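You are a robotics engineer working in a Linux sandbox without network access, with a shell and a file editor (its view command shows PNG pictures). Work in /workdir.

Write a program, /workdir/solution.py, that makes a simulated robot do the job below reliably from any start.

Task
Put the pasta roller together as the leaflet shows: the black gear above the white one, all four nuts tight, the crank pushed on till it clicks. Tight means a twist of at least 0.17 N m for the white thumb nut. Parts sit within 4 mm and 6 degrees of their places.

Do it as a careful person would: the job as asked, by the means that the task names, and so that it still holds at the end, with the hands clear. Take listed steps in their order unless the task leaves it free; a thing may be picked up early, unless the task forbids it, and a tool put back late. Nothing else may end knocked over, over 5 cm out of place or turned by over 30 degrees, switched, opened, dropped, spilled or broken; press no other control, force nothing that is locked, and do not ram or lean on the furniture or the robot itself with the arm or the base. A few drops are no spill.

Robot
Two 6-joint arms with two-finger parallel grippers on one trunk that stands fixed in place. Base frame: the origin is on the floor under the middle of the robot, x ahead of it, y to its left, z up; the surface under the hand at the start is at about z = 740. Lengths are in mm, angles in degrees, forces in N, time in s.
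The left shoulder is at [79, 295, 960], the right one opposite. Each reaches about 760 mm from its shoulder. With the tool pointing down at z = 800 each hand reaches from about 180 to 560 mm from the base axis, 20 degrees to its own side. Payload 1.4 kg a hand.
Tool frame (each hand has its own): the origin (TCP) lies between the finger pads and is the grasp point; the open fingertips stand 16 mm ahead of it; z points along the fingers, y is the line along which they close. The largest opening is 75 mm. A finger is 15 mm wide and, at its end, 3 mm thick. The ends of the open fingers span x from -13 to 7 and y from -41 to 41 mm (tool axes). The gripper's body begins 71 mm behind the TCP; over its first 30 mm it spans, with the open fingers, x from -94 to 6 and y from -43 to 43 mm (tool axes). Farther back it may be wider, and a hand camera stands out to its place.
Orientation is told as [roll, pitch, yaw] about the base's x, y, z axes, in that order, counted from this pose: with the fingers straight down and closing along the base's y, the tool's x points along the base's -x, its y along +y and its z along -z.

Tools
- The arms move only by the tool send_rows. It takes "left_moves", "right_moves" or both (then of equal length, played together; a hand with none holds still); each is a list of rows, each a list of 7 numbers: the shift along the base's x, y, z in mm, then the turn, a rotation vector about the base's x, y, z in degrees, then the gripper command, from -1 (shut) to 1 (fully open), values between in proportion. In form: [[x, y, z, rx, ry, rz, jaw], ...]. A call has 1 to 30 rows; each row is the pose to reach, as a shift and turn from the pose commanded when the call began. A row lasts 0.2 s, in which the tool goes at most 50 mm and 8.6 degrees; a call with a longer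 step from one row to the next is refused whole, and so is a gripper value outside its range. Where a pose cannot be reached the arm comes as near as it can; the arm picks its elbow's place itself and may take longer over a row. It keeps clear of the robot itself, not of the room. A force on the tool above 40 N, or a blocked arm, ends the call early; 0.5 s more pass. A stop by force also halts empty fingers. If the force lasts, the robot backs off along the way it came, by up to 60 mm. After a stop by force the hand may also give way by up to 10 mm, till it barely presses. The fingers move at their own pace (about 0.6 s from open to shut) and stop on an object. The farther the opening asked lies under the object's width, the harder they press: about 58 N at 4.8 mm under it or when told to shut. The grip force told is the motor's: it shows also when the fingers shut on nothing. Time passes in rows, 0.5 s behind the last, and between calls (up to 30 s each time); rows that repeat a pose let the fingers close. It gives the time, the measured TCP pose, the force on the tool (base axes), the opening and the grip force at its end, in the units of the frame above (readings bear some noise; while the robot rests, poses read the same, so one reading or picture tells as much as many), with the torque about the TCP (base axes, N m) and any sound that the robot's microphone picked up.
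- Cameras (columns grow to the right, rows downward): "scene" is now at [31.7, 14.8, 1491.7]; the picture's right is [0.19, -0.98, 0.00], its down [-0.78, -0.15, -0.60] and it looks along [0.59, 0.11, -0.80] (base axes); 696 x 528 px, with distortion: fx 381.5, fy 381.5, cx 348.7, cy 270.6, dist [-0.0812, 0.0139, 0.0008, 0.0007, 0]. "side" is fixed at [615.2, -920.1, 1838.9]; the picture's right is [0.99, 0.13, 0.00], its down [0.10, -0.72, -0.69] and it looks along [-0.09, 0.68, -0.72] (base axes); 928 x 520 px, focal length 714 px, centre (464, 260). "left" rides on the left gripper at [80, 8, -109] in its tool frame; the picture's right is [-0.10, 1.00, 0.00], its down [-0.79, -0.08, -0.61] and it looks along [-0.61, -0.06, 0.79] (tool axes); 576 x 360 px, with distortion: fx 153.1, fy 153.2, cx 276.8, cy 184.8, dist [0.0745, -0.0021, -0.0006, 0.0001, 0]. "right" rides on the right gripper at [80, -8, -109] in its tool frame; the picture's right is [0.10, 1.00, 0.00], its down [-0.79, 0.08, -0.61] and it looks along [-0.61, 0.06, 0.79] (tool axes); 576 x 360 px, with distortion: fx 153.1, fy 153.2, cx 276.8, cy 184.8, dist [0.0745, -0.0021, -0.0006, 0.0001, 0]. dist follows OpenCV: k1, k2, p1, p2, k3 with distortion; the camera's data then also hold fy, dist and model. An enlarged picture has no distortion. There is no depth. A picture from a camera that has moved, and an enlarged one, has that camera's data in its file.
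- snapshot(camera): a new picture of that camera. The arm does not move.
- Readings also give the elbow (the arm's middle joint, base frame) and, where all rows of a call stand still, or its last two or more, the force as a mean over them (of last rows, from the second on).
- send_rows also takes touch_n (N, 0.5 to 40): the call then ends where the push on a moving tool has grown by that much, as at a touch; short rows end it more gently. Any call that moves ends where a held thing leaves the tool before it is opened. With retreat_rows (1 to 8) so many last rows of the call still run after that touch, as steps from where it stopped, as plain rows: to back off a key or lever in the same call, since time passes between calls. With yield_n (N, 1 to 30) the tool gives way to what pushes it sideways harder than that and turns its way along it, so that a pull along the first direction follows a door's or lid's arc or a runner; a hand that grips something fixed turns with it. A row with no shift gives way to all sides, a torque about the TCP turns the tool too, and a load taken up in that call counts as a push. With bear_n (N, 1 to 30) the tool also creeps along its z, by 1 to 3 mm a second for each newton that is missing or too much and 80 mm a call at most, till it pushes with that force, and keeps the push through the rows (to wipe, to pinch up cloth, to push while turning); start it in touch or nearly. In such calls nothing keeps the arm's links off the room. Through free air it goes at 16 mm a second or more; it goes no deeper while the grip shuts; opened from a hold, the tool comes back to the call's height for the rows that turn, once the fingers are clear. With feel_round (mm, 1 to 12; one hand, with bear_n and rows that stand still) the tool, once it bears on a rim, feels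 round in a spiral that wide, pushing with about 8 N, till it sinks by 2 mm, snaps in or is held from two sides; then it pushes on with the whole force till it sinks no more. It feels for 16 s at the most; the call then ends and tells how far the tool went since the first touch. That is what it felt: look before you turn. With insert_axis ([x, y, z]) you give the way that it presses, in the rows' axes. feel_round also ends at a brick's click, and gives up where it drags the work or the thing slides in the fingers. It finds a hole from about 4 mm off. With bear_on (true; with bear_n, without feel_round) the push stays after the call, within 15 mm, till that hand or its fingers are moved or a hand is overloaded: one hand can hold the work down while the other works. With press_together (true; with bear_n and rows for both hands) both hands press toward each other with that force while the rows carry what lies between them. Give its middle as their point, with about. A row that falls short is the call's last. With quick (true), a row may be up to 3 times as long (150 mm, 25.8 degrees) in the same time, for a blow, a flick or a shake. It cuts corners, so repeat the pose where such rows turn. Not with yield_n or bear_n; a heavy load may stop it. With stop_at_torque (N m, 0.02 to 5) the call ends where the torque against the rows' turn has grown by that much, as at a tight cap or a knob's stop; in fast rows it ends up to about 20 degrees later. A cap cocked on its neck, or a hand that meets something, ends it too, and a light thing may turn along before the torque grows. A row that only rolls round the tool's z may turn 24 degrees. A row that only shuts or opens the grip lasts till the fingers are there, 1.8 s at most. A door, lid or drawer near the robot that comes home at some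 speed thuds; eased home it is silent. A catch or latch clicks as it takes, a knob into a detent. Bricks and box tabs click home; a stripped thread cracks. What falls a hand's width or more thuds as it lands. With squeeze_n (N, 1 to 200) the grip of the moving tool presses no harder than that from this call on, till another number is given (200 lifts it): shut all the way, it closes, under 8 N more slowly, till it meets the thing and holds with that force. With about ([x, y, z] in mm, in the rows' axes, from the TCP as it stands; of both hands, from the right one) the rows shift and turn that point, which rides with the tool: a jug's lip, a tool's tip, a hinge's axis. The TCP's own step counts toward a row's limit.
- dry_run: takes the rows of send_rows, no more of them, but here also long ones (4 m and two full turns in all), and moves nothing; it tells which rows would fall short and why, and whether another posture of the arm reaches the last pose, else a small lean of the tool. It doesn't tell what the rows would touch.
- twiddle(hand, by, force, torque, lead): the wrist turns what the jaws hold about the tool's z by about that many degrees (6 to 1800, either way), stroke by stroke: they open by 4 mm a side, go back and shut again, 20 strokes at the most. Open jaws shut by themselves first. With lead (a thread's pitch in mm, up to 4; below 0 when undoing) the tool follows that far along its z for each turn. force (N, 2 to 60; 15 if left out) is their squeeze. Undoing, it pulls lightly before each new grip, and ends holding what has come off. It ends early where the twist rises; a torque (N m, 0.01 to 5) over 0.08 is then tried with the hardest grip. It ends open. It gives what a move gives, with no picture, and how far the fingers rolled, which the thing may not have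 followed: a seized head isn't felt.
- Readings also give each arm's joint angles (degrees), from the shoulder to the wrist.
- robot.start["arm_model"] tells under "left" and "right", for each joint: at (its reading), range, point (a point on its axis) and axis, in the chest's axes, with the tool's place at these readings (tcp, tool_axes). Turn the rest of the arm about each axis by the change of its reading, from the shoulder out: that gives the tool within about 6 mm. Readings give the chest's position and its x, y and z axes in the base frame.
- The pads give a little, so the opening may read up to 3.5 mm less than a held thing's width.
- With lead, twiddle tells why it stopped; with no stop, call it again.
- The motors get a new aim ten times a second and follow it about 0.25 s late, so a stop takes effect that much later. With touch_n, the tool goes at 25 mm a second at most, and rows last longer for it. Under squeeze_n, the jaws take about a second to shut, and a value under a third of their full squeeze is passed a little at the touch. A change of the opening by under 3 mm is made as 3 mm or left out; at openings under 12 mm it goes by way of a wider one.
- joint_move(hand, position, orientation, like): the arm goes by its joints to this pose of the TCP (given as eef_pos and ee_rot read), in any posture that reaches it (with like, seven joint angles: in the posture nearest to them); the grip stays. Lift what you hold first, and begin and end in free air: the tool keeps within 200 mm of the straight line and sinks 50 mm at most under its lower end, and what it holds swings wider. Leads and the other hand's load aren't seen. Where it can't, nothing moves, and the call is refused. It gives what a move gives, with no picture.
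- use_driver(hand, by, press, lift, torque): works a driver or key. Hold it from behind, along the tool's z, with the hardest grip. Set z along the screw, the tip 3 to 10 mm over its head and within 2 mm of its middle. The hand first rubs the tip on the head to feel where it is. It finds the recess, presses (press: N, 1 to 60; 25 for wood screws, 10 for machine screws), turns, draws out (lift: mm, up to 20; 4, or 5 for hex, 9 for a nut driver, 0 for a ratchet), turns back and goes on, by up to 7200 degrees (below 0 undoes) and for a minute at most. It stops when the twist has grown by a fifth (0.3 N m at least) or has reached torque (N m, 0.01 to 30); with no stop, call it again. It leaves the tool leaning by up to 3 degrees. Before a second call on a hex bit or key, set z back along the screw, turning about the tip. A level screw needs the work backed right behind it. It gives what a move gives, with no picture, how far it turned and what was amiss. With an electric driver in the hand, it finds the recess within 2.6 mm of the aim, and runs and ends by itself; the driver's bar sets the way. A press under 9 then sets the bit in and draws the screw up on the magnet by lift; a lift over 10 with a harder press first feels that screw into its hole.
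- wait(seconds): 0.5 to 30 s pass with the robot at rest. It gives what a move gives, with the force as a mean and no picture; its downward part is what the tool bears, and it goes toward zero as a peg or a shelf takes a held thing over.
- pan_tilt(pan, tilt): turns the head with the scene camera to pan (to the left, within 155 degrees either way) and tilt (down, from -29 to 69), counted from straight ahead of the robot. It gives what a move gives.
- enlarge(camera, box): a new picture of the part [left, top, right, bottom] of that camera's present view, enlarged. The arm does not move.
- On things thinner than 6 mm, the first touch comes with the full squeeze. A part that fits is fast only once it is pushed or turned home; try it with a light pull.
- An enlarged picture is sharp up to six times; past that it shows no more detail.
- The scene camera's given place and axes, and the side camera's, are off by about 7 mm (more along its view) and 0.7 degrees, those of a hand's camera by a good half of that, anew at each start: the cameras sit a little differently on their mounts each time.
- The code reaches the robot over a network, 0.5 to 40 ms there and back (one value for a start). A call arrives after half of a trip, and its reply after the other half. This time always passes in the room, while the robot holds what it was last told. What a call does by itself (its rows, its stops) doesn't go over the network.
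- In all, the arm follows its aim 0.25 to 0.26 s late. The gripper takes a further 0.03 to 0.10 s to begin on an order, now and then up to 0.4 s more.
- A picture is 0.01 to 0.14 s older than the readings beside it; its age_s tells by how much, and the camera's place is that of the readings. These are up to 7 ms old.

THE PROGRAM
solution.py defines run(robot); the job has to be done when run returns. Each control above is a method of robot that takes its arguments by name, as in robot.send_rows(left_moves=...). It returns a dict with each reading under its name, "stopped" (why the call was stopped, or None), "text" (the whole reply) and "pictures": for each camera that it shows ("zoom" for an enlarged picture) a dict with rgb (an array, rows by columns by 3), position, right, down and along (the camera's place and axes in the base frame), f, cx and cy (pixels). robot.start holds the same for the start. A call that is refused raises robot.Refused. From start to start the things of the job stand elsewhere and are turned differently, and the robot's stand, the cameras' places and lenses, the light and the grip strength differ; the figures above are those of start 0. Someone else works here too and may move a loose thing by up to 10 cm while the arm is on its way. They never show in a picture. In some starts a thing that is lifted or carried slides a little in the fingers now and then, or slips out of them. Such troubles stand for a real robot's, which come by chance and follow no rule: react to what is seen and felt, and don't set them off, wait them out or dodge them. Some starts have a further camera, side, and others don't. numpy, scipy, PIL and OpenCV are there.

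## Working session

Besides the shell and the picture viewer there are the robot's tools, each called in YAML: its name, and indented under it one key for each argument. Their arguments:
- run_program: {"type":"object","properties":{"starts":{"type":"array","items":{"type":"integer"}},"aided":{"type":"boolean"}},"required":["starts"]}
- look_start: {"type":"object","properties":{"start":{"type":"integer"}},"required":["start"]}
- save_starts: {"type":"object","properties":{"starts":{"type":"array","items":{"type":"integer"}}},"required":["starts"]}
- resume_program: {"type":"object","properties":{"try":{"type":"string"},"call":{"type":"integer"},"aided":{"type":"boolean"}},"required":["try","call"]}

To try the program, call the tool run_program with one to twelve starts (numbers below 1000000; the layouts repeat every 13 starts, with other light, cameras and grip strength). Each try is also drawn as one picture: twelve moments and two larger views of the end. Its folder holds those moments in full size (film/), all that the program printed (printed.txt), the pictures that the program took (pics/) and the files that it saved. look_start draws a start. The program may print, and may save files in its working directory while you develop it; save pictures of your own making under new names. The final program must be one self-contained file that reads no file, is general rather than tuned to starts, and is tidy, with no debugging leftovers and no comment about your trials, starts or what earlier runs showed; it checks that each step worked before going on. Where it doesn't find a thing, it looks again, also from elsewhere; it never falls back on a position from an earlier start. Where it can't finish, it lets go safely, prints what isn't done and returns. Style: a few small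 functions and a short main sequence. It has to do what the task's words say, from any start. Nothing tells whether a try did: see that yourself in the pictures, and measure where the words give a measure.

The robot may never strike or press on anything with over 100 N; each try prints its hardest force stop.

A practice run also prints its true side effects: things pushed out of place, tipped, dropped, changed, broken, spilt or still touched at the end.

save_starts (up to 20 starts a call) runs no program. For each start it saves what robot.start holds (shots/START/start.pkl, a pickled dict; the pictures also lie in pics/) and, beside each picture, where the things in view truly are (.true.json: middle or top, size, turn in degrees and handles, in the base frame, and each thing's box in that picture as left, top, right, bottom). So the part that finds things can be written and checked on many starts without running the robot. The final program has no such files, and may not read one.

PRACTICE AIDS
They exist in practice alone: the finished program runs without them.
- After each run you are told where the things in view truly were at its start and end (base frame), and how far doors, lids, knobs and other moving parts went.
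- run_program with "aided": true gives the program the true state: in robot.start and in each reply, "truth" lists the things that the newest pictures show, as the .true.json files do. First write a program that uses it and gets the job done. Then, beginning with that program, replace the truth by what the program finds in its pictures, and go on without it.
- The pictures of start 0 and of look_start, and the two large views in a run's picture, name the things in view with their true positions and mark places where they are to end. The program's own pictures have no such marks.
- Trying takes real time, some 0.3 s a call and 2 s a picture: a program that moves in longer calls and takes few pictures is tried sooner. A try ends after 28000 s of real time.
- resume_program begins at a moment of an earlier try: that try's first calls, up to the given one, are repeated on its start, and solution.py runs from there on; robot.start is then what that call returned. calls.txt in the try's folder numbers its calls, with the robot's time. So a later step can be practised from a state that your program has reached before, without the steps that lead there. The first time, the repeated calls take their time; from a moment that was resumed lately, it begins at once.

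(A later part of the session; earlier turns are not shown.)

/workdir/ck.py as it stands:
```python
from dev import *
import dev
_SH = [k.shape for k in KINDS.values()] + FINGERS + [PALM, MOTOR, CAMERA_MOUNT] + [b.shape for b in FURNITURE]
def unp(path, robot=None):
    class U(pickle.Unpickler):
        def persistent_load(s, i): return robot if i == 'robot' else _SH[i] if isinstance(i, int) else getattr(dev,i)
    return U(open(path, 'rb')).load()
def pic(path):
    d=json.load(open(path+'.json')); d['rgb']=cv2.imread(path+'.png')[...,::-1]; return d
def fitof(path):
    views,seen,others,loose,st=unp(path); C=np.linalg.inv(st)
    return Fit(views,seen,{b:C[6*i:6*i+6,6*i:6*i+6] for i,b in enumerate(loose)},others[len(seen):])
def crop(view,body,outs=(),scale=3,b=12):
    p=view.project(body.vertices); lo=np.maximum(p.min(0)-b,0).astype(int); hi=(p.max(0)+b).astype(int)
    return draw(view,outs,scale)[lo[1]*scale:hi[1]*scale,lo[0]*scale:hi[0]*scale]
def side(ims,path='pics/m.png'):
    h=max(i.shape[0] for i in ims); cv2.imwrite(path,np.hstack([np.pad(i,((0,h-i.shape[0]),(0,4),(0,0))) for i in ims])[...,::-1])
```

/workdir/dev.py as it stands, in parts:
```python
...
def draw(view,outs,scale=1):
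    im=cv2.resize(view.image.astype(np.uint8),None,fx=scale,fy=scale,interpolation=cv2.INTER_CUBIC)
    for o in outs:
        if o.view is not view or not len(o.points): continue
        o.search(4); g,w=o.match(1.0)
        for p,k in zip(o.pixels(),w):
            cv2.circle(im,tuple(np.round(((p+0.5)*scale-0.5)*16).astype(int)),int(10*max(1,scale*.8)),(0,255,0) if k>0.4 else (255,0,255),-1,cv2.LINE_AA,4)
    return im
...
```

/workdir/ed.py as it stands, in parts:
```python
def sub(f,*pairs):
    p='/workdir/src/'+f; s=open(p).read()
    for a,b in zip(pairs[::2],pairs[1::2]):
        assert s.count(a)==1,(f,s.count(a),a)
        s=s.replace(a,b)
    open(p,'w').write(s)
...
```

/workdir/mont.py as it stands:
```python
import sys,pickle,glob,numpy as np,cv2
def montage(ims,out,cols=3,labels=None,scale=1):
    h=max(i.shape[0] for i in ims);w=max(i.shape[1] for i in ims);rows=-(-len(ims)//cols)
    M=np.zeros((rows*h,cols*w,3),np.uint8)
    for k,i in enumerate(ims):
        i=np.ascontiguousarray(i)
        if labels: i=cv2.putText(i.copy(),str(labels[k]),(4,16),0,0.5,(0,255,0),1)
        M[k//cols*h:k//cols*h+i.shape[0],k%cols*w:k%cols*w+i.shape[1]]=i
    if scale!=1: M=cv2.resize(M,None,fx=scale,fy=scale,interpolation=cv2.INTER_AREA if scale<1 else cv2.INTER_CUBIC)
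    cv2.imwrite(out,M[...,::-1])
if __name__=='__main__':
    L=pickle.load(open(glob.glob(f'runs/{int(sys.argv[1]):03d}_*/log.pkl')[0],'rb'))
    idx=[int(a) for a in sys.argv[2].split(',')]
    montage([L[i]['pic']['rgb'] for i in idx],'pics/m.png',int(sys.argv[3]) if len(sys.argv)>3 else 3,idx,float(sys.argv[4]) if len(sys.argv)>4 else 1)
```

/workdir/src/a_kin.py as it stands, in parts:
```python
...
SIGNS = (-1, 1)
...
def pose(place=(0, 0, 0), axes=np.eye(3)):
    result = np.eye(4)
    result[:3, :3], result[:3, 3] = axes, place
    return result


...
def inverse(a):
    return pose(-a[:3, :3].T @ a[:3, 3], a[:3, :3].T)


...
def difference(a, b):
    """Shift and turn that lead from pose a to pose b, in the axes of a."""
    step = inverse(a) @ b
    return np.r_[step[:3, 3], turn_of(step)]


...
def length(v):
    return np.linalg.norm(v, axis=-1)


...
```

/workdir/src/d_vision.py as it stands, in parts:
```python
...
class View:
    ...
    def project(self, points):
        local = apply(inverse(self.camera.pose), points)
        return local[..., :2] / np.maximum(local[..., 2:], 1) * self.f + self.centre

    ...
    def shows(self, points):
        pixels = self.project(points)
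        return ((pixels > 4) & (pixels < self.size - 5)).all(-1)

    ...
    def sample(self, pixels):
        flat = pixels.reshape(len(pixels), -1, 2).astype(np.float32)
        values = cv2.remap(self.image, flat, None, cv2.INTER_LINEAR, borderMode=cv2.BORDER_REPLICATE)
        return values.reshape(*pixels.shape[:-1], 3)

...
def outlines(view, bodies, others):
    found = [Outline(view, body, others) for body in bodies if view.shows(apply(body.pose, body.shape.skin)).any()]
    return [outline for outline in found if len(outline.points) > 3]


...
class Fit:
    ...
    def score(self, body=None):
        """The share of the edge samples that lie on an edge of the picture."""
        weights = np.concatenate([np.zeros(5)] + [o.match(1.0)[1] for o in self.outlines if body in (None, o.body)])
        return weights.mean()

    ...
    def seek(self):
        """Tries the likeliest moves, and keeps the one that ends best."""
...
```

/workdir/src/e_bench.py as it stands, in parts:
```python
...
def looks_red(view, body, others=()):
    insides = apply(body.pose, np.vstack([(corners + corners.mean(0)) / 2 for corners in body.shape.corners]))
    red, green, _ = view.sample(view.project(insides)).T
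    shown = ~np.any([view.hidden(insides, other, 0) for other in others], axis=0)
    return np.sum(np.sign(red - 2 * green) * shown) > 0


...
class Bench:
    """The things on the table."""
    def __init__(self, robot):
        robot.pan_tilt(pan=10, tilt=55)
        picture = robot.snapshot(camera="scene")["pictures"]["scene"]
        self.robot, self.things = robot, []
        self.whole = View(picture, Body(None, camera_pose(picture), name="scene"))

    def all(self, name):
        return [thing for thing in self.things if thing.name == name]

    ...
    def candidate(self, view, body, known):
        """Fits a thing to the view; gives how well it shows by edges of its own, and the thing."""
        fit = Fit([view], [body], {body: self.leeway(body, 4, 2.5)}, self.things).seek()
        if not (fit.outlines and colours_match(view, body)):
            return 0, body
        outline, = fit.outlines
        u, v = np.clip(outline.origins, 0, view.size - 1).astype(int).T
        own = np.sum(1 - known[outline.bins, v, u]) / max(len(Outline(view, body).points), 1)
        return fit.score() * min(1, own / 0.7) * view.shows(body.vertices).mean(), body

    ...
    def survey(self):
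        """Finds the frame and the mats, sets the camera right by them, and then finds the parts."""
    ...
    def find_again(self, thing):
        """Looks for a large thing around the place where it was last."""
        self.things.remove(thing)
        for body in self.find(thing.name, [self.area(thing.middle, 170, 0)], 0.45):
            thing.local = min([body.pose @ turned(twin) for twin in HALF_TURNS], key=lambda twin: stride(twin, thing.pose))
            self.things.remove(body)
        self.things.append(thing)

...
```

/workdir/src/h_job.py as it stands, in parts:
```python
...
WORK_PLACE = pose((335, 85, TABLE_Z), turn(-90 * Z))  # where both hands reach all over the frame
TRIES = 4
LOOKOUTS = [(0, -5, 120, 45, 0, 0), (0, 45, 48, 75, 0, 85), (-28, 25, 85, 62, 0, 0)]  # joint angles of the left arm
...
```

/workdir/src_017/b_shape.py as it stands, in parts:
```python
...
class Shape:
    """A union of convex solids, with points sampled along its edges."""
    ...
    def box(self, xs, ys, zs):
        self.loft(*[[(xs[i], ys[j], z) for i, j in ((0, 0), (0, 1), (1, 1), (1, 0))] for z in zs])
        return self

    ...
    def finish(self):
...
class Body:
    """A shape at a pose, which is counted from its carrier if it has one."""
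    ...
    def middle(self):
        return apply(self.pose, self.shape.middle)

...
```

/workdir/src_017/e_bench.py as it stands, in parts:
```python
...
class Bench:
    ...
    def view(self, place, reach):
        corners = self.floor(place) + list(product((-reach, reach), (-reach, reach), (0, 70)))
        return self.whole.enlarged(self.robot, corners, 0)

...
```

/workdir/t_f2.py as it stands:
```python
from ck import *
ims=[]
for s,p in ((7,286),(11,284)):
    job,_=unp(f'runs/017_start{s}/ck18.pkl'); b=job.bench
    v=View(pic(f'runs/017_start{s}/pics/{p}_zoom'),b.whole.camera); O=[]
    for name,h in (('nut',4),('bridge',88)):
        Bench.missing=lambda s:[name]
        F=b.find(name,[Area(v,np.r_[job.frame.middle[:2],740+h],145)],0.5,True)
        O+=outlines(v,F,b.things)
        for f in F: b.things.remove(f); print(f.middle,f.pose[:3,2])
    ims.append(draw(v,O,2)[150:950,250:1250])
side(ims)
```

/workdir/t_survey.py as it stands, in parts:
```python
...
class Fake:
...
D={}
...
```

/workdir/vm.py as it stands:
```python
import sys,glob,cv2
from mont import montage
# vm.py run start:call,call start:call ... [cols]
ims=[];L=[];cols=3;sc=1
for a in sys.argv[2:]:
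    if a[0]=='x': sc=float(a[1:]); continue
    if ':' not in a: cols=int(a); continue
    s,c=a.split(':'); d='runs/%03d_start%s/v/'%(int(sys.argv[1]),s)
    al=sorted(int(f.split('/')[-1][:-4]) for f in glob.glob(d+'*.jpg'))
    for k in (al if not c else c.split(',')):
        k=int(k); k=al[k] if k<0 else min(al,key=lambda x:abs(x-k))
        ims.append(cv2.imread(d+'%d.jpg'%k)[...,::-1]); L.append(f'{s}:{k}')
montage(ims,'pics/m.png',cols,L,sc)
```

View /workdir/pics/m.png

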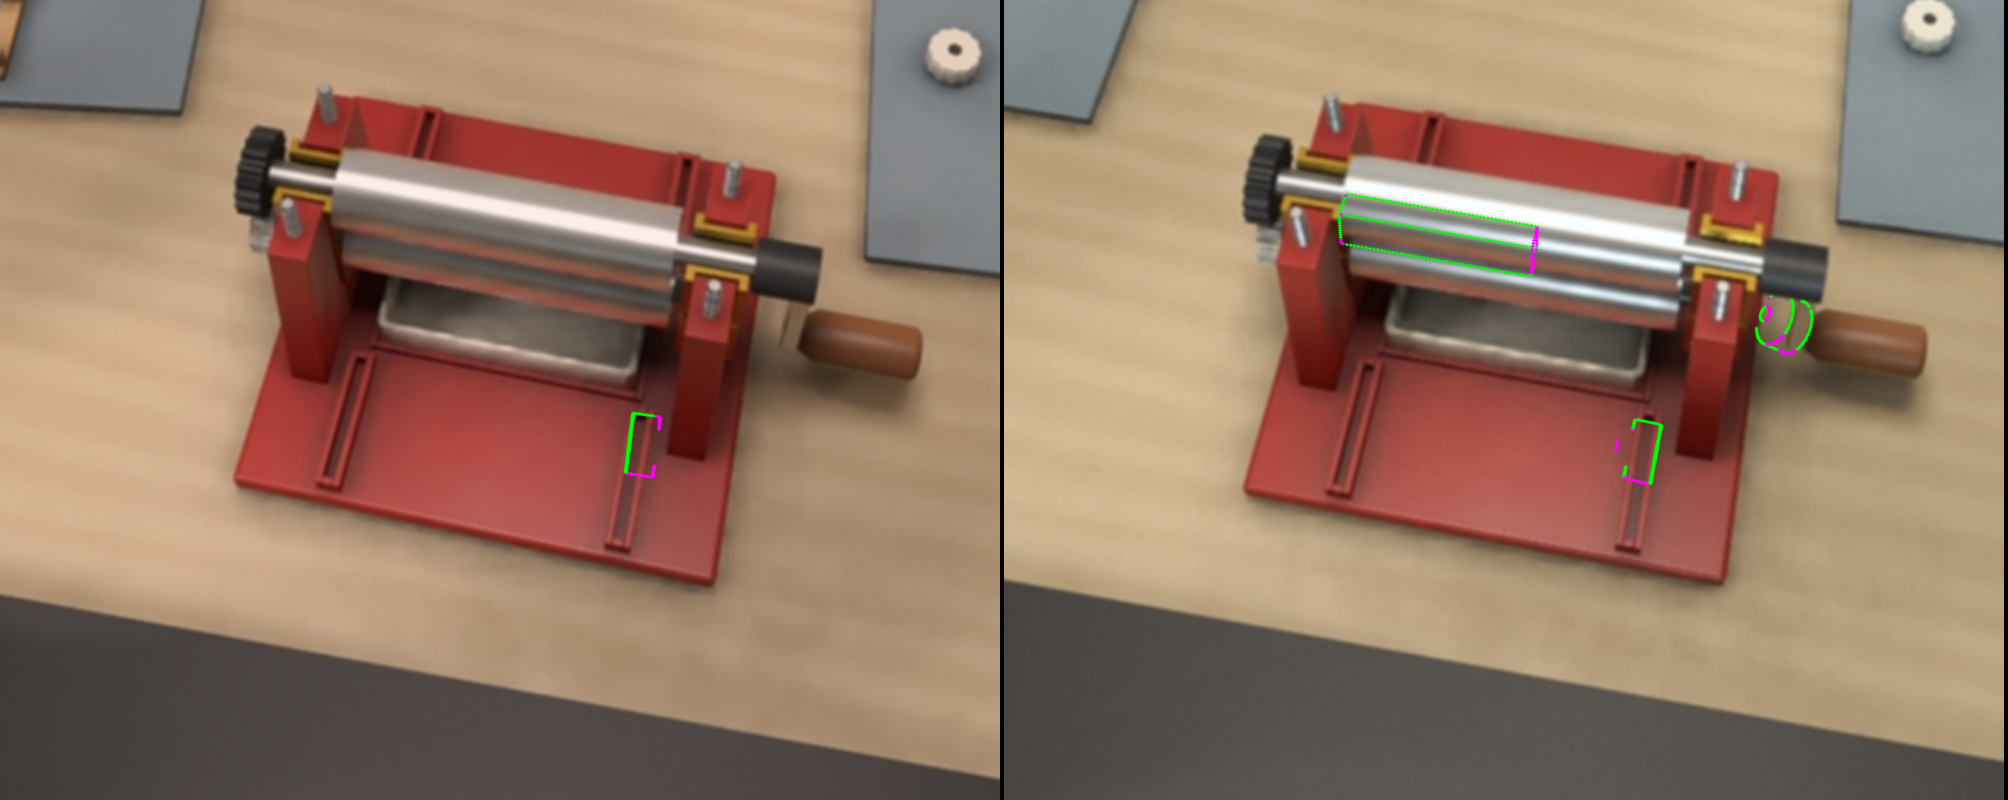

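```bash
cd /workdir && python - <<'E'
from ed import *
sub('e_bench.py','''    red, green, _ = view.sample(view.project(insides)).T''','''    red, green, blue = view.sample(view.project(insides)).T''',
'np.sign(red - 2 * green)','np.sign(red - np.maximum(1.6 * green, 3.5 * green - 2.5 * blue))',
'self.robot, self.things = robot, []','self.robot, self.things, self.doubted = robot, [], []',
'''        return fit.score() * min(1, own / 0.7) * view.shows(body.vertices).mean(), body''',
'''        doubts = sum(thing.name == body.name and length(thing.middle - body.middle) < 6 for thing in self.doubted)
        return fit.score() * min(1, own / 0.7) * view.shows(body.vertices).mean() - 0.1 * max(doubts - 1, 0), body''',
'''                self.things.remove(thing)
            elif gone:''','''                self.things.remove(thing)
                self.doubted += [thing] * (thing is doubtful)
            elif gone:''')
sub('h_job.py','TRIES = 4','TRIES = 5')
E
python t_f2.py; python t_survey.py s 3 & python t_survey.py s 15; wait; python build.py '{"fits":1,"skip":1}'
```

```text
3 36s | fra 78/39#6 M[12, 6] mat 77/64#12 fee 75/52#1 bla 79/53#2 whi 73/54#1 tra 94/40#0 cra 71/24#0 bri 87/55#1 blo 75/33#3 nut 79/47#3
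15 47s | fra 73/35#6 M[7, 21] mat 77/61#11 fee 68/57#1 bla 63/36#0 whi 76/51#0 tra 67/56#0 cra 77/47#0 bri 74/57#1 blo 69/55#3 nut 84/48#3
1731 lines
Traceback (most recent call last):
  File "/workdir/t_f2.py", line 8, in <module>
    F=b.find(name,[Area(v,np.r_[job.frame.middle[:2],740+h],145)],0.5,True)
  File "/workdir/src/e_bench.py", line 110, in find
    candidates += [self.candidate(area.view, body, known) for at in poses for body in self.placings(area.view, name, at)]
                   ~~~~~~~~~~~~~~^^^^^^^^^^^^^^^^^^^^^^^^
  File "/workdir/src/e_bench.py", line 99, in candidate
    doubts = sum(thing.name == body.name and length(thing.middle - body.middle) < 6 for thing in self.doubted)
                                                                                                 ^^^^^^^^^^^^
AttributeError: 'Bench' object has no attribute 'doubted'
```

run_program:
  starts: [24,25,26,29]

```text
start 24: the program ran to its end; ended at 1306 s after 694 calls; force stops 0; side effects: none; picture: runs/020_start24/film.png
truly, at the start (base frame, mm): red roller frame middle [519.0, 156.0, 808.0], turned -90.0 degrees; white-geared roller middle [429.0, 435.0, 770.0], turned -1.0 degrees; feed table middle [575.0, 488.0, 785.0], turned -91.0 degrees; bridge plate middle [574.0, 353.0, 753.0], turned -1.0 degrees; black-geared roller middle [499.0, 425.0, 770.0], turned -1.0 degrees; feed table middle [663.0, 487.0, 785.0], turned -91.0 degrees; bridge plate middle [654.0, 352.0, 753.0], turned -1.0 degrees; brass bearing block middle [438.0, -87.0, 765.0], turned -89.0 degrees; brass bearing block middle [439.0, -153.0, 765.0], turned -89.0 degrees; brass bearing block middle [441.0, -219.0, 765.0], turned -89.0 degrees; brass bearing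 block middle [442.0, -285.0, 765.0], turned -89.0 degrees; flour tray middle [598.0, -122.0, 758.0], turned -89.0 degrees; white thumb nut middle [504.0, -85.0, 756.0], turned 91.0 degrees; white thumb nut middle [506.0, -151.0, 756.0], turned 91.0 degrees; white thumb nut middle [508.0, -217.0, 756.0], turned 91.0 degrees; white thumb nut middle [509.0, -283.0, 756.0], turned 91.0 degrees
truly, at the end (base frame, mm): red roller frame middle [337.0, 84.0, 808.0], turned -91.0 degrees; white-geared roller middle [337.0, 91.0, 812.0], turned -1.0 degrees; feed table middle [397.0, 83.0, 789.0], turned 89.0 degrees; bridge plate middle [338.0, 164.0, 859.0], turned 90.0 degrees; black-geared roller middle [337.0, 83.0, 846.0], turned 179.0 degrees; feed table middle [277.0, 85.0, 789.0], turned 89.0 degrees; bridge plate middle [335.0, 3.0, 859.0], turned 89.0 degrees; brass bearing block middle [338.0, 164.0, 802.0], turned -91.0 degrees; brass bearing block middle [336.0, 3.0, 802.0], turned -91.0 degrees; brass bearing block middle [338.0, 164.0, 836.0], turned 89.0 degrees; brass bearing block middle [336.0, 3.0, 836.0], turned -91.0 degrees; flour tray middle [336.0, 85.0, 762.0], turned 89.0 degrees; white thumb nut middle [363.0, 163.0, 872.0], turned -143.0 degrees; white thumb nut middle [313.0, 164.0, 872.0], turned -163.0 degrees; white thumb nut middle [361.0, 3.0, 872.0], turned 81.0 degrees; white thumb nut middle [311.0, 4.0, 872.0], turned -96.0 degrees

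start 25: the program ran to its end; ended at 1474 s after 766 calls; force stops 0; side effects: none; picture: runs/020_start25/film.png
truly, at the start (base frame, mm): red roller frame middle [542.0, 126.0, 808.0], turned -124.0 degrees; white-geared roller middle [451.0, 430.0, 770.0], turned 1.0 degrees; feed table middle [596.0, 487.0, 785.0], turned -89.0 degrees; bridge plate middle [598.0, 352.0, 753.0], turned 1.0 degrees; black-geared roller middle [521.0, 422.0, 770.0], turned 1.0 degrees; feed table middle [684.0, 488.0, 785.0], turned -89.0 degrees; bridge plate middle [678.0, 353.0, 753.0], turned 1.0 degrees; brass bearing block middle [448.0, -82.0, 765.0], turned -91.0 degrees; brass bearing block middle [447.0, -148.0, 765.0], turned -91.0 degrees; brass bearing block middle [446.0, -214.0, 765.0], turned -91.0 degrees; brass bearing block middle [445.0, -280.0, 765.0], turned -91.0 degrees; flour tray middle [608.0, -123.0, 758.0], turned -91.0 degrees; white thumb nut middle [515.0, -83.0, 756.0], turned 89.0 degrees; white thumb nut middle [514.0, -149.0, 756.0], turned 89.0 degrees; white thumb nut middle [513.0, -215.0, 756.0], turned 89.0 degrees; white thumb nut middle [512.0, -281.0, 756.0], turned 89.0 degrees
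truly, at the end (base frame, mm): red roller frame middle [336.0, 82.0, 808.0], turned -86.0 degrees; white-geared roller middle [334.0, 89.0, 812.0], turned 4.0 degrees; feed table middle [395.0, 87.0, 789.0], turned 94.0 degrees; bridge plate middle [329.0, 163.0, 859.0], turned -86.0 degrees; black-geared roller middle [336.0, 81.0, 846.0], turned -176.0 degrees; feed table middle [275.0, 78.0, 789.0], turned 94.0 degrees; bridge plate middle [341.0, 2.0, 859.0], turned 94.0 degrees; brass bearing block middle [342.0, 2.0, 836.0], turned -86.0 degrees; brass bearing block middle [330.0, 163.0, 836.0], turned -86.0 degrees; brass bearing block middle [341.0, 2.0, 802.0], turned -86.0 degrees; brass bearing block middle [329.0, 163.0, 802.0], turned 94.0 degrees; flour tray middle [335.0, 83.0, 762.0], turned 94.0 degrees; white thumb nut middle [317.0, 1.0, 872.0], turned 112.0 degrees; white thumb nut middle [366.0, 4.0, 872.0], turned -89.0 degrees; white thumb nut middle [305.0, 160.0, 872.0], turned -162.0 degrees; white thumb nut middle [355.0, 164.0, 872.0], turned 102.0 degrees

start 26: the program ran to its end; ended at 1644 s after 858 calls; force stops 0; side effects: none; picture: runs/020_start26/film.png
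truly, at the start (base frame, mm): red roller frame middle [521.0, 111.0, 808.0], turned -108.0 degrees; white-geared roller middle [437.0, 423.0, 770.0], turned 2.0 degrees; feed table middle [581.0, 483.0, 785.0], turned -88.0 degrees; bridge plate middle [586.0, 348.0, 753.0], turned 2.0 degrees; black-geared roller middle [508.0, 416.0, 770.0], turned 2.0 degrees; feed table middle [669.0, 486.0, 785.0], turned -88.0 degrees; bridge plate middle [666.0, 351.0, 753.0], turned 2.0 degrees; brass bearing block middle [449.0, -86.0, 765.0], turned -92.0 degrees; brass bearing block middle [447.0, -152.0, 765.0], turned -92.0 degrees; brass bearing block middle [445.0, -218.0, 765.0], turned -92.0 degrees; brass bearing block middle [443.0, -284.0, 765.0], turned -92.0 degrees; flour tray middle [608.0, -130.0, 758.0], turned -92.0 degrees; white thumb nut middle [516.0, -88.0, 756.0], turned 88.0 degrees; white thumb nut middle [514.0, -154.0, 756.0], turned 88.0 degrees; white thumb nut middle [512.0, -220.0, 756.0], turned 88.0 degrees; white thumb nut middle [510.0, -286.0, 756.0], turned 88.0 degrees
truly, at the end (base frame, mm): red roller frame middle [335.0, 91.0, 808.0], turned -87.0 degrees; white-geared roller middle [334.0, 98.0, 812.0], turned 3.0 degrees; feed table middle [396.0, 94.0, 789.0], turned 93.0 degrees; bridge plate middle [331.0, 170.0, 859.0], turned -87.0 degrees; black-geared roller middle [336.0, 90.0, 846.0], turned -177.0 degrees; feed table middle [275.0, 87.0, 789.0], turned 93.0 degrees; bridge plate middle [339.0, 10.0, 859.0], turned -87.0 degrees; brass bearing block middle [340.0, 11.0, 836.0], turned -87.0 degrees; brass bearing block middle [331.0, 171.0, 836.0], turned -87.0 degrees; brass bearing block middle [340.0, 11.0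, 802.0], turned -87.0 degrees; brass bearing block middle [331.0, 171.0, 802.0], turned 93.0 degrees; flour tray middle [336.0, 90.0, 762.0], turned 93.0 degrees; white thumb nut middle [315.0, 10.0, 872.0], turned 174.0 degrees; white thumb nut middle [365.0, 12.0, 872.0], turned -62.0 degrees; white thumb nut middle [306.0, 169.0, 872.0], turned 126.0 degrees; white thumb nut middle [356.0, 172.0, 872.0], turned -137.0 degrees

start 29: the program ran to its end; ended at 1587 s after 831 calls; force stops 0; side effects: none; picture: runs/020_start29/film.png
truly, at the start (base frame, mm): red roller frame middle [562.0, 82.0, 808.0], turned -90.0 degrees; white-geared roller middle [432.0, 402.0, 770.0], turned -6.0 degrees; feed table middle [583.0, 442.0, 785.0], turned -96.0 degrees; bridge plate middle [569.0, 308.0, 753.0], turned -6.0 degrees; black-geared roller middle [501.0, 386.0, 770.0], turned -6.0 degrees; feed table middle [670.0, 433.0, 785.0], turned -96.0 degrees; bridge plate middle [648.0, 300.0, 753.0], turned -6.0 degrees; brass bearing block middle [444.0, -71.0, 765.0], turned -91.0 degrees; brass bearing block middle [443.0, -137.0, 765.0], turned -91.0 degrees; brass bearing block middle [442.0, -203.0, 765.0], turned -91.0 degrees; brass bearing block middle [442.0, -269.0, 765.0], turned -91.0 degrees; flour tray middle [603.0, -112.0, 758.0], turned -91.0 degrees; white thumb nut middle [511.0, -72.0, 756.0], turned 89.0 degrees; white thumb nut middle [510.0, -138.0, 756.0], turned 89.0 degrees; white thumb nut middle [509.0, -204.0, 756.0], turned 89.0 degrees; white thumb nut middle [509.0, -270.0, 756.0], turned 89.0 degrees
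truly, at the end (base frame, mm): red roller frame middle [331.0, 84.0, 808.0], turned -89.0 degrees; white-geared roller middle [330.0, 91.0, 812.0], turned 1.0 degrees; feed table middle [391.0, 85.0, 789.0], turned 91.0 degrees; bridge plate middle [328.0, 165.0, 859.0], turned 91.0 degrees; black-geared roller middle [331.0, 83.0, 846.0], turned -179.0 degrees; feed table middle [271.0, 82.0, 789.0], turned -89.0 degrees; bridge plate middle [333.0, 4.0, 859.0], turned 89.0 degrees; brass bearing block middle [333.0, 4.0, 836.0], turned -89.0 degrees; brass bearing block middle [329.0, 165.0, 836.0], turned -89.0 degrees; brass bearing block middle [332.0, 4.0, 802.0], turned -89.0 degrees; brass bearing block middle [329.0, 165.0, 802.0], turned 91.0 degrees; flour tray middle [330.0, 85.0, 762.0], turned 91.0 degrees; white thumb nut middle [307.0, 4.0, 872.0], turned 94.0 degrees; white thumb nut middle [357.0, 5.0, 872.0], turned 33.0 degrees; white thumb nut middle [304.0, 164.0, 872.0], turned 117.0 degrees; white thumb nut middle [354.0, 165.0, 872.0], turned 77.0 degrees
```

```bash
cd /workdir; cp -r src src_020; ./sm 20 | grep -v TWIST; grep -h CONFIRM runs/020_*/log.txt | sed 's/feed table/table/; s/[a-z]* roller/roller/' | awk '{n=$4; if(!(n in s)||$5<s[n])s[n]=$5; if($6>a[n])a[n]=$6; if($NF=="True")r[n]++} END{for(n in s)print n,s[n],a[n],r[n]}'; cat runs/020_start24/printed.txt
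```

```text
== 24
[13@314] 397 772s SETBACK stopped in row 7 (left hand): the torque grew by the amount asked
[13@314] 407 782s SETBACK stopped in row 3 (left hand): the torque grew by the amount asked
[14@415] 498 960s SETBACK stopped in row 10 (left hand): the held thing left the tool
[14@415] 508 971s SETBACK stopped in row 3 (left hand): the torque grew by the amount asked
[15@516] 586 1112s SETBACK stopped in row 7 (right hand): the torque grew by the amount asked
[16@594] 660 1250s SETBACK stopped in row 7 (right hand): the torque grew by the amount asked
[17@668] 683 1290s heard: snap
== 25
[12@336] 350 684s SETBACK the fingers missed the bridge
[13@378] 458 892s SETBACK stopped in row 7 (left hand): the torque grew by the amount asked
[14@467] 551 1070s SETBACK stopped in row 8 (left hand): the torque grew by the amount asked
[15@560] 595 1148s SETBACK the fingers missed the nut
[15@560] 648 1250s SETBACK stopped in row 6 (right hand): the torque grew by the amount asked
[16@656] 726 1403s SETBACK stopped in row 7 (right hand): the torque grew by the amount asked
[17@735] 755 1458s heard: snap
== 26
[13@414] 418 816s SETBACK the nut does not show where it was
[13@414] 509 990s SETBACK stopped in row 7 (left hand): the torque grew by the amount asked
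[14@518] 597 1157s SETBACK stopped in row 7 (left hand): the torque grew by the amount asked
[15@606] 678 1311s SETBACK stopped in row 6 (right hand): the torque grew by the amount asked
[16@687] 733 1420s SETBACK the nut does not go in
[16@687] 824 1590s SETBACK stopped in row 7 (right hand): the torque grew by the amount asked
[17@832] 847 1628s heard: snap
== 29
[1@44] 66 140s SETBACK stopped in row 26 (left hand): the arm was blocked
[2@96] 100 195s SETBACK the tray does not show where it was
[2@96] 128 248s SETBACK the tray does not show where it was
[2@96] 171 339s SETBACK the tray does not show where it was
[13@441] 530 1028s SETBACK stopped in row 6 (left hand): the torque grew by the amount asked
[14@539] 620 1204s SETBACK stopped in row 8 (left hand): the torque grew by the amount asked
[15@628] 711 1375s SETBACK stopped in row 9 (right hand): the torque grew by the amount asked
[16@719] 786 1518s SETBACK stopped in row 7 (right hand): the torque grew by the amount asked
[16@719] 796 1529s SETBACK stopped in row 3 (right hand): the torque grew by the amount asked
[17@804] 820 1570s heard: snap
table 0.73 9 
nut 0.72 5 
block 0.59 18 
roller 0.68 22 
bridge 0.68 7 
tray 0.84 9 
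```

View /workdir/runs/020_start24/film.png

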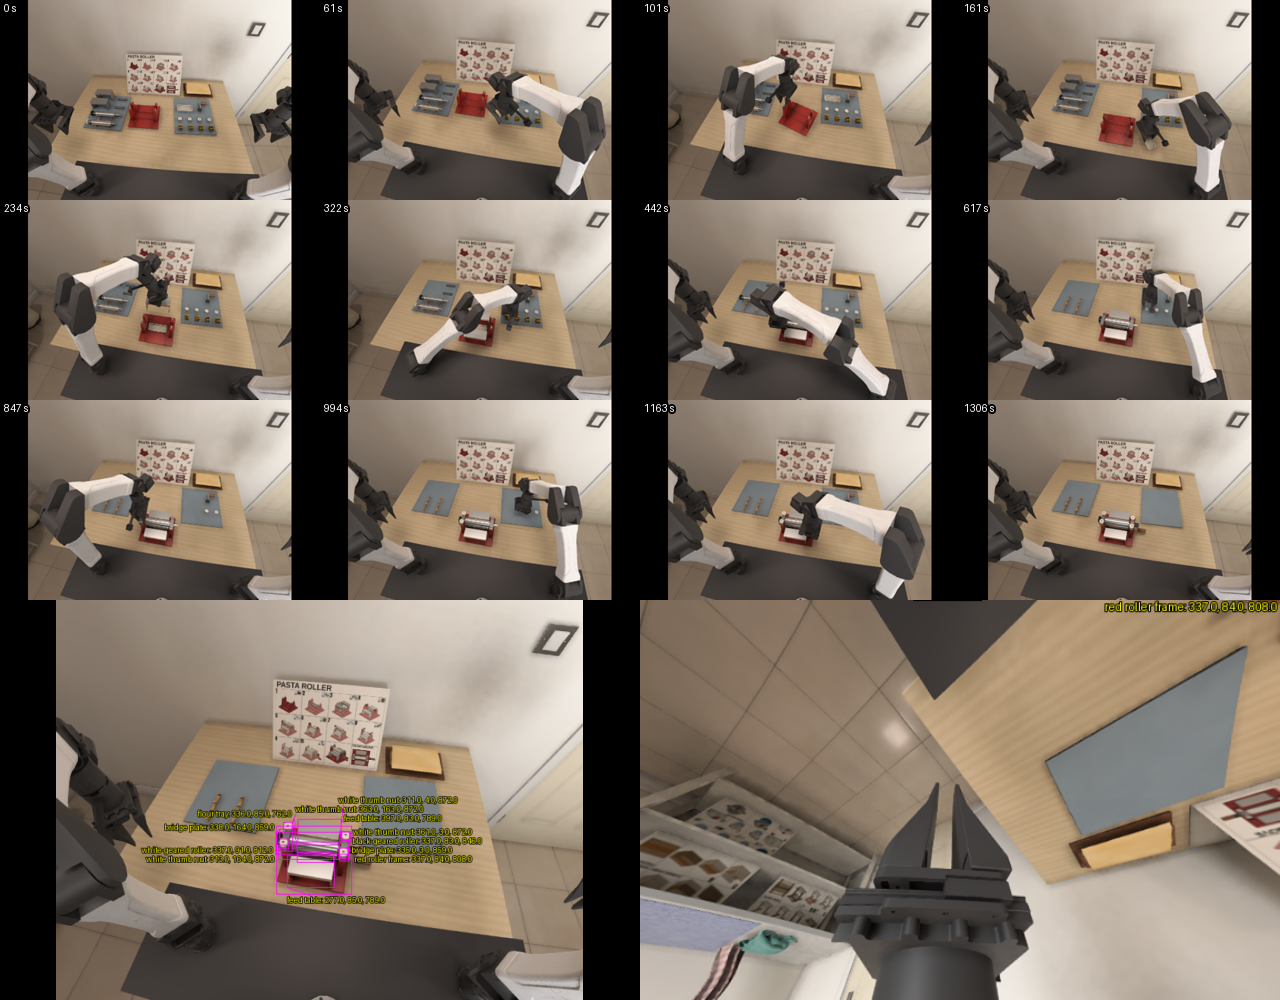

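```bash
cd /workdir && W=150 ./lg 20 29 96 200 'grip|GAP| go ' | head -40; python vm.py 20 29:100,128,171,190 25:342,350 3;  W=150 ./lg 20 25 336 372 'GAP' | head -32
```

```text
96 186s fit left frame f281 score 0.81/0.81 [1.03 -0.29 0 -0.02 0 -0.06]
96 186s fit left frame f281 score 0.82/0.82 [0.02 0.02 0.21 0.08 -0.26 0.01] [0.19 0.56 0 -0 0 -0.07]
96 186s CK 2
96 186s STEP 2
96 186s plan tray [289 -492 750] 'right' 46 [-35  0  25.5] [-0. 0. -1] 'q' [-40. 23. 131. 22. -0. 45] 'to' [335. 87. 754] [58. 55. 69. 52. -1. 39] cos
100 195s fit right tray f370 score 0.26/0.26 [0.09 -9.61 6.88 0.3 0.61 -0.06] [2.01 3.63 0 0 -0 1.13]
100 195s SETBACK the tray does not show where it was
114 204s found tray
114 204s found tray
125 204s found tray [289 -492 750 -0 -0 -0 58]
125 204s plan tray [289 -492 750] 'right' 46 [-35  0  25.5] [-0. 0. -1] 'q' [-40. 23. 132. 22. -0. 45] 'to' [337. 84. 754] [58. 55. 70. 51. -1. 39] co
128 248s fit right tray f370 score 0.24/0.24 [1.46 -10.51 4.86 0.64 0.75 -0.06] [2.43 4.28 0 0 -0 0.45]
128 248s SETBACK the tray does not show where it was
142 257s found tray
142 257s found tray
153 257s found tray [610 -116 758 -0 -0 89 60]
153 257s plan tray [610 -116 758] 'right' 46 [-1.03 1.04 24.82] [0.1  -0.1  -0.99] 'q' [15. 70. 44. 56. 3. -101] 'to' [290. -100. 740] [39. 35. 113. 3
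156 306s fit right tray f328 score 0.70/0.77 [-1.34 -2.13 -0.01 0.29 0.07 0.47] [-0.03 -0.17 0.04 -0 0 -0.03]
167 327s fit right tray f333 score 0.79/0.79 [0.69 0.67 0.03 -0 0 -0.9]
167 327s fit right tray f333 score 0.87/0.85 [-0.49 -0.81 0.83 0.02 -0.5 0.32] [-0.47 1.01 0.01 -0 0 -0.2]
167 327s plan tray [291 -100 750] 'left' 46 [-35  0  25.5] [-0. 0. -1] 'q' [-62. 52. 78. 49. -2. -88] 'to' [337. 84. 754] [-40. 32. 113. 35. -1. -48] 
171 339s fit left tray f363 score 0.06/0.28 [-2.42 -1.37 1.11 0.02 -0.27 0.02] [-0.77 -4.2 -0 0 0 -0.26]
171 339s SETBACK the tray does not show where it was
185 350s found tray [267 -145 750 -0 -0 29 93]
185 350s plan tray [267 -145 750] 'left' 46 [35  0  25.5] [-0. 0. -1] 'q' [-67. 59. 64. 55. -2. -83] 'to' [337. 84. 754] [-40. 32. 113. 35. -1. -48] c
188 371s fit left tray f365 score 0.78/0.78 [-1.41 -0.89 0.88 -0.08 -0.31 0] [0.69 -0.35 0 0 -0 0.42]
194 380s fit left tray f352 score 0.61/0.61 [-0.24 0.07 0.6 0.36 -0.05 0.13]
194 380s fit left tray f352 score 0.61/0.61 [-1.58 0.07 0.56 0.19 -1.04 -0.09]
197 387s fit left frame f352 score 0.69/0.69 [-1.71 -0.4 0.11 -0.44 -0.04 0.07] [-0.64 0.2 -0 -0 0 0.07]
336 655s fit left frame f414 score 0.69/0.68 [0.16 -0.39 -0.5 -0.47 -0.13 -0.06] [-0.27 0.09 -0 -0 -0 -0.11]
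336 655s fit left bridge f414 score 0.84/0.84 [-0.14 -0.39 1.06 0.1 -0.08 0.03]
336 655s CONFIRM bridge 0.84 2 [-0.14 -0.39 1.06 0.1 -0.08 0.03] False
336 655s CK 12
336 655s STEP 12
337 660s go l 18 [688 363 791] err [-3.1 -1 -7.5] w 40.8 F [1 -0 2] M 0.07
339 661s fit left bridge f576 score 0.59/0.64 [-0.29 2.92 0.01 -0.22 -0.04 0.03] [-1.2 2.15 -0.01 0 0 -0.12]
340 664s go l 8 [697 365 766] err [-2.3 -0.3 -0.9] w 40.8 F [-8 -0 4] M 0.01
341 669s go l 25 [577 363 784] err [0.9 -0.1 3.7] w 40.8 F [-3 -0 -1] M -0.02
343 670s fit left bridge f546 score 0.50/0.50 [7.91 -1.94 0.01 -0 -0.01 0.31]
343 670s fit left bridge f546 score 0.54/0.62 [-0.52 2.12 0.62 -0.2 0.43 0.02] [0.52 2.25 0 0 -0 -0.36]
343 670s plan bridge [568 364 753] 'left' 18 [0  20  17.6] [0. 0. -1] 'q' [4. 63. 58. 57. 0. -95] 'to' [343. 11. 855] [-46. 36. 82. 60. -0. 48] cost 1
344 676s go l 23 [566 385 791] err [-1.3 -0.9 -2.3] w 35.9 F [0 0 1] M 0.06
346 677s fit left bridge f435 score 0.80/0.80 [1.84 -0.54 -0.08 0.12 -0.03 -0.13] [1.2 -0.04 -0 0 0 -0.13]
347 679s go l 7 [569 384 765] err [-3.8 1.1 13.5] w 36.2 F [3 -1 8] M -0.01
348 681s go l 7 [572 383 762] err [-6 0.9 16] w 36.2 F [4 -1 10] M 0.01
349 683s go l 8 [575 383 759] err [4.8 -0.2 15.8] w 35.9 F [8 -0 4] M 0.02
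350 684s grip l 0 0.0 44.3
350 684s SETBACK the fingers missed the bridge
353 687s grip l 10.0 10.0 0.0
354 692s go l 21 [221 461 1010] err [-0.8 -0.5 -0.4] w 10.0 F [2 2 1] M -0.07
357 695s go r 5 [215 -448 1009] err [-0 0.8 -0.7] w 29.7 F [-3 1 -2] M 0.02
360 695s found bridge [588 362 753 0 -0 -1 88]
360 695s plan bridge [588 362 753] 'left' 18 [0  20  17.6] [0. 0. -1] 'q' [3. 70. 43. 64. 1. -96] 'to' [343. 12. 855] [-45. 36. 82. 60. -0. 47] cost 2
361 708s go l 21 [589 382 791] err [-2.4 0 -6.2] w 35.9 F [1 0 1] M 0.0
363 709s fit left bridge f434 score 0.81/0.83 [2.27 -0.3 0.36 0.14 0.02 -0.07] [0.28 2.93 -0.01 0 -0 -0.18]
364 711s go l 7 [589 385 766] err [-1.6 -0.2 -1.3] w 35.9 F [-3 1 4] M 0.0
365 712s grip l 0 17.0 57.5
366 719s go l 30 [325 10 908] err [-1.6 -1.6 -1.4] w 17.0 F [0 -0 2] M -0.02
368 720s fit left frame f390 score 0.71/0.70 [-1.22 1.17 -0.32 0.01 0.01 0.05] [0.69 -0.68 -0 0 0 -0]
368 720s fit left bridge f390 score 0.79/0.79 [-0.15 -0.23 -0.95 -0.22 -0.3 -0.47]
368 720s fit left bridge f390 score 0.72/0.72 [-0.01 0.02 -0.65 -0.09 -0.43 -0.26]
```

View /workdir/pics/m.png

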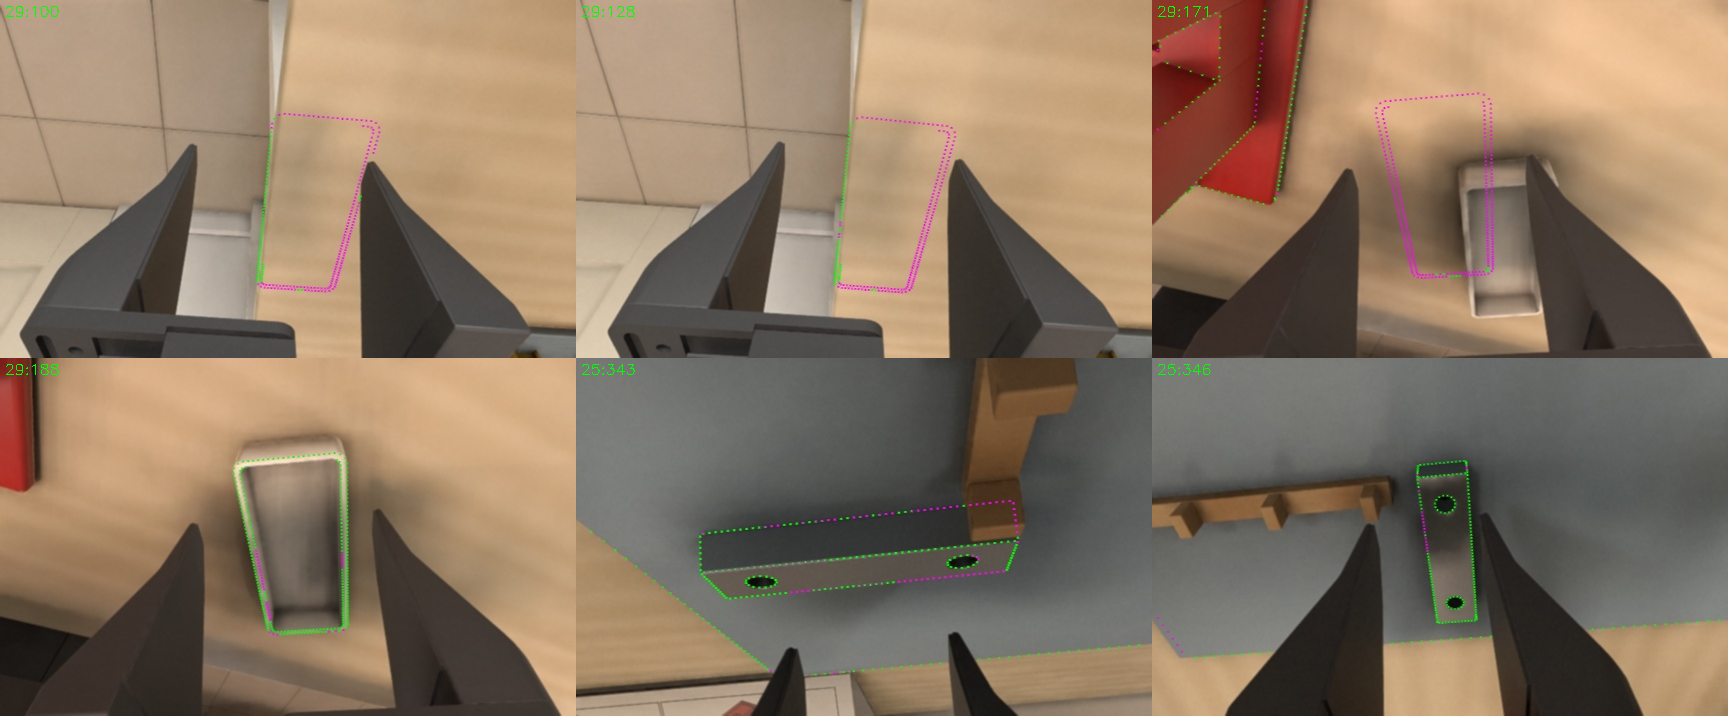

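```bash
cd /workdir && cat > t_cr.py <<'E'
from t_survey import *
s=Shape(2)
for a in SIGNS:
    s.box((a*39,a*51),(-52,52),(-20.5,-15.5))
    for b in SIGNS: s.box((a*39,a*51),(b*30,b*40),(-15.5,-5))
s.finish()
job,_=unp('runs/020_start25/ck1.pkl'); b=job.bench
C=[Body(s,r.pose) for r in b.all('white roller')+b.all('black roller')]
f=fitof('runs/020_start25/v/346_bridge.pkl'); f.seek(); v=f.views[0]
mat0=max(b.all('mat'),key=lambda m:m.middle[1]); mat=[m for m in f.seen if m.name=='mat'][0]
C1=[Body(s,mat.pose@inverse(mat0.pose)@c.pose) for c in C]
for c in C: print(difference(mat0.pose,c.pose))
ims=[draw(v,outlines(v,C1,C1),2)[150:500,:700]]
for n in (25,29):
    S.clear(); b=Bench(Fake(D[n]))
    with suppress(Setback): b.survey()
    v=max(S['white roller'],key=lambda c:c[0])[2]; C=[Body(s,r.pose) for r in b.all('white roller')+b.all('black roller')]
    if n==25: ims.append(crop(v,C[1],outlines(v,C,C+b.things),2,70))
sc,t,v=max(S['tray'],key=lambda c:c[0]); print(sc,t.middle)
ims+=[np.vstack([crop(v,t,[],3),crop(v,t,outlines(v,[t],[]),3)])]
side(ims)
E
python t_cr.py
```

```text
[-117.29   -0.58   29.46   -0.01   -0.01  -90.24]
[-46.81  -0.62  29.46  -0.01  -0.01 -90.27]Traceback (most recent call last):
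  File "/workdir/t_cr.py", line 15, in <module>
    S.clear(); b=Bench(Fake(D[n]))
                       ~~~~^^^^^^
  File "/workdir/t_survey.py", line 8, in __init__
    s.P=[pic(f[:-4])]+[pic(d+'/pics/%03d_zoom'%(k+i)) for i in range(1,5)]
                       ~~~^^^^^^^^^^^^^^^^^^^^^^^^^^^
  File "/workdir/ck.py", line 9, in pic
    d=json.load(open(path+'.json')); d['rgb']=cv2.imread(path+'.png')[...,::-1]; return d
                ~~~~^^^^^^^^^^^^^^
FileNotFoundError: [Errno 2] No such file or directory: 'runs/020_start25/pics/014_zoom.json'
```

View /workdir/pics/m.png

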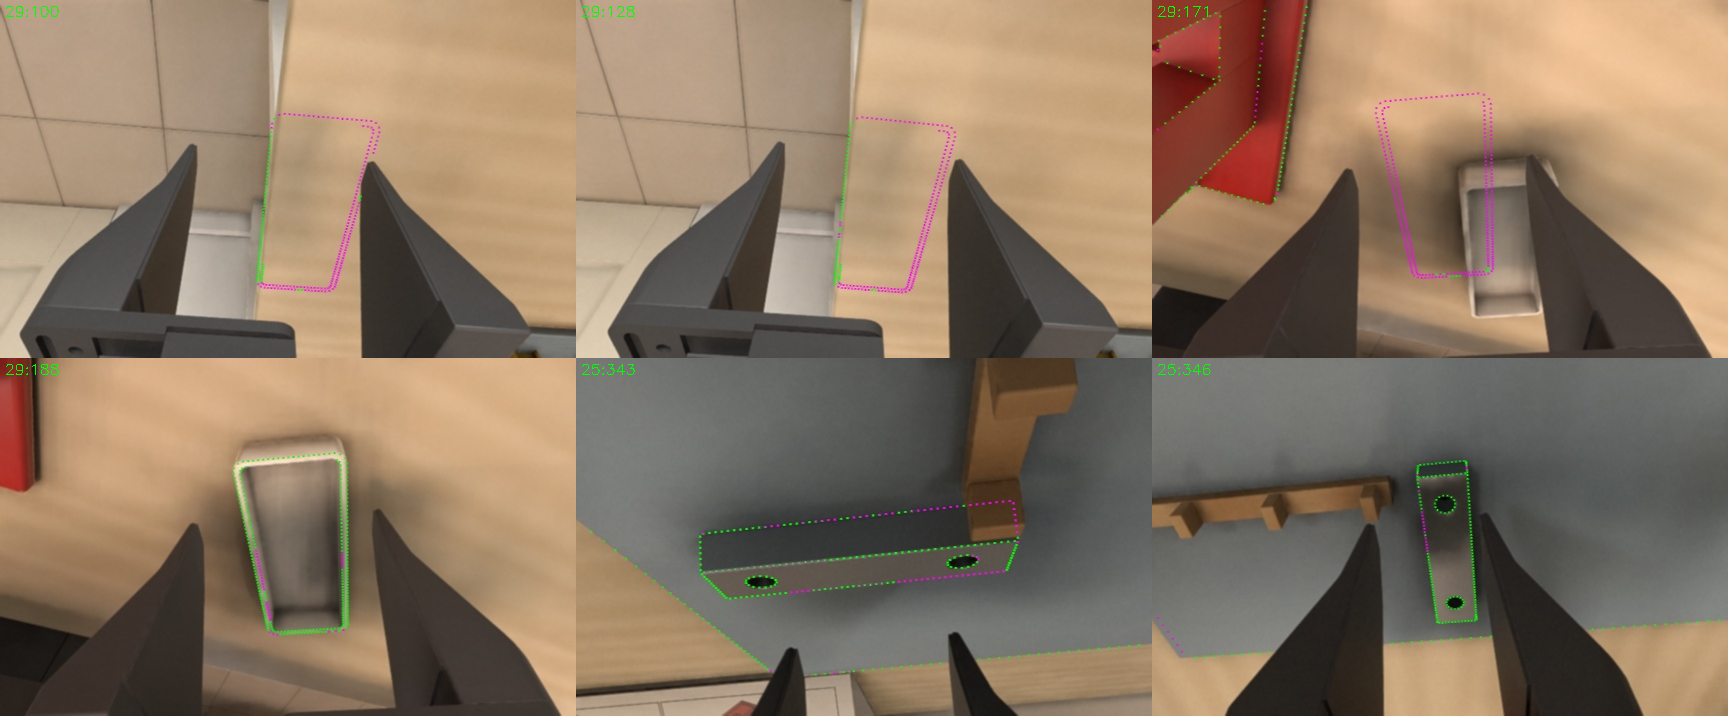

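```bash
cd /workdir && for s in 24 25 26 29; do ls runs/020_start$s/pics | grep png | sed -n 5,16p | tr '\n' ' '; echo; done; df -h . | tail -1; du -sh runs; grep found runs/020_start25/log.txt | head -14
```

```text
004_zoom.png 009_zoom.png 011_scene.png 012_zoom.png 013_zoom.png 014_zoom.png 016_zoom.png 020_zoom.png 024_zoom.png 028_zoom.png 033_zoom.png 037_zoom.png 
004_zoom.png 009_zoom.png 011_scene.png 012_zoom.png 013_zoom.png 015_zoom.png 016_zoom.png 020_zoom.png 024_zoom.png 028_zoom.png 033_zoom.png 037_zoom.png 
004_zoom.png 009_zoom.png 011_scene.png 012_zoom.png 013_zoom.png 015_zoom.png 016_zoom.png 020_zoom.png 024_zoom.png 028_zoom.png 033_zoom.png 037_zoom.png 
004_zoom.png 009_zoom.png 011_scene.png 012_zoom.png 013_zoom.png 015_zoom.png 016_zoom.png 017_zoom.png 019_zoom.png 020_zoom.png 021_zoom.png 022_zoom.png 
/dev/vda        252G   16G   66G  20% /
15G	runs
11 10s  found frame [535. 128. 808.  -0.   0.  55.  73.]
12 10s  found mat [569. 433. 744.   0.   0.   1.  80.] [ 565. -176.  744.   -0.    0.   -1.   77.]
14 10s  found feed table [599. 497. 785.   0.  -0.  91.  77.] [688. 498. 785.   0.  -0.  91.  73.]
14 10s  found black roller [524. 432. 769.  -0.  -0. -90.  77.]
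14 10s  found white roller [454. 440. 769.  -0.  -0. -89.  74.]
14 10s  found tray [ 609. -113.  758.   -0.   -0.   89.   91.]
14 10s  found crank [ 628. -245.  759.   -0.    0.  -91.   74.]
14 10s  found bridge [681. 363. 753.   0.  -0.   1.  85.] [601. 362. 753.   0.  -0.   1.  85.]
14 10s  found block [ 449. -138.  765.   -0.   -0.   89.   79.] [ 447. -270.  765.   -0.   -0.   89.   78.] [ 448. -204.  765.    0.   -0.   89.   78.] [450. -73. 765.  -0.  -0.  89.  78.]
14 10s  found nut [518. -74. 756.   0.   0.   0.  90.] [ 516. -139.  756.   -0.    0.    0.   90.] [ 515. -205.  756.   -0.    0.    0.   88.] [ 514. -271.  756.   -0.    0.    0.   84.]
360 695s  found bridge [588. 362. 753.   0.  -0.  -1.  88.]
```

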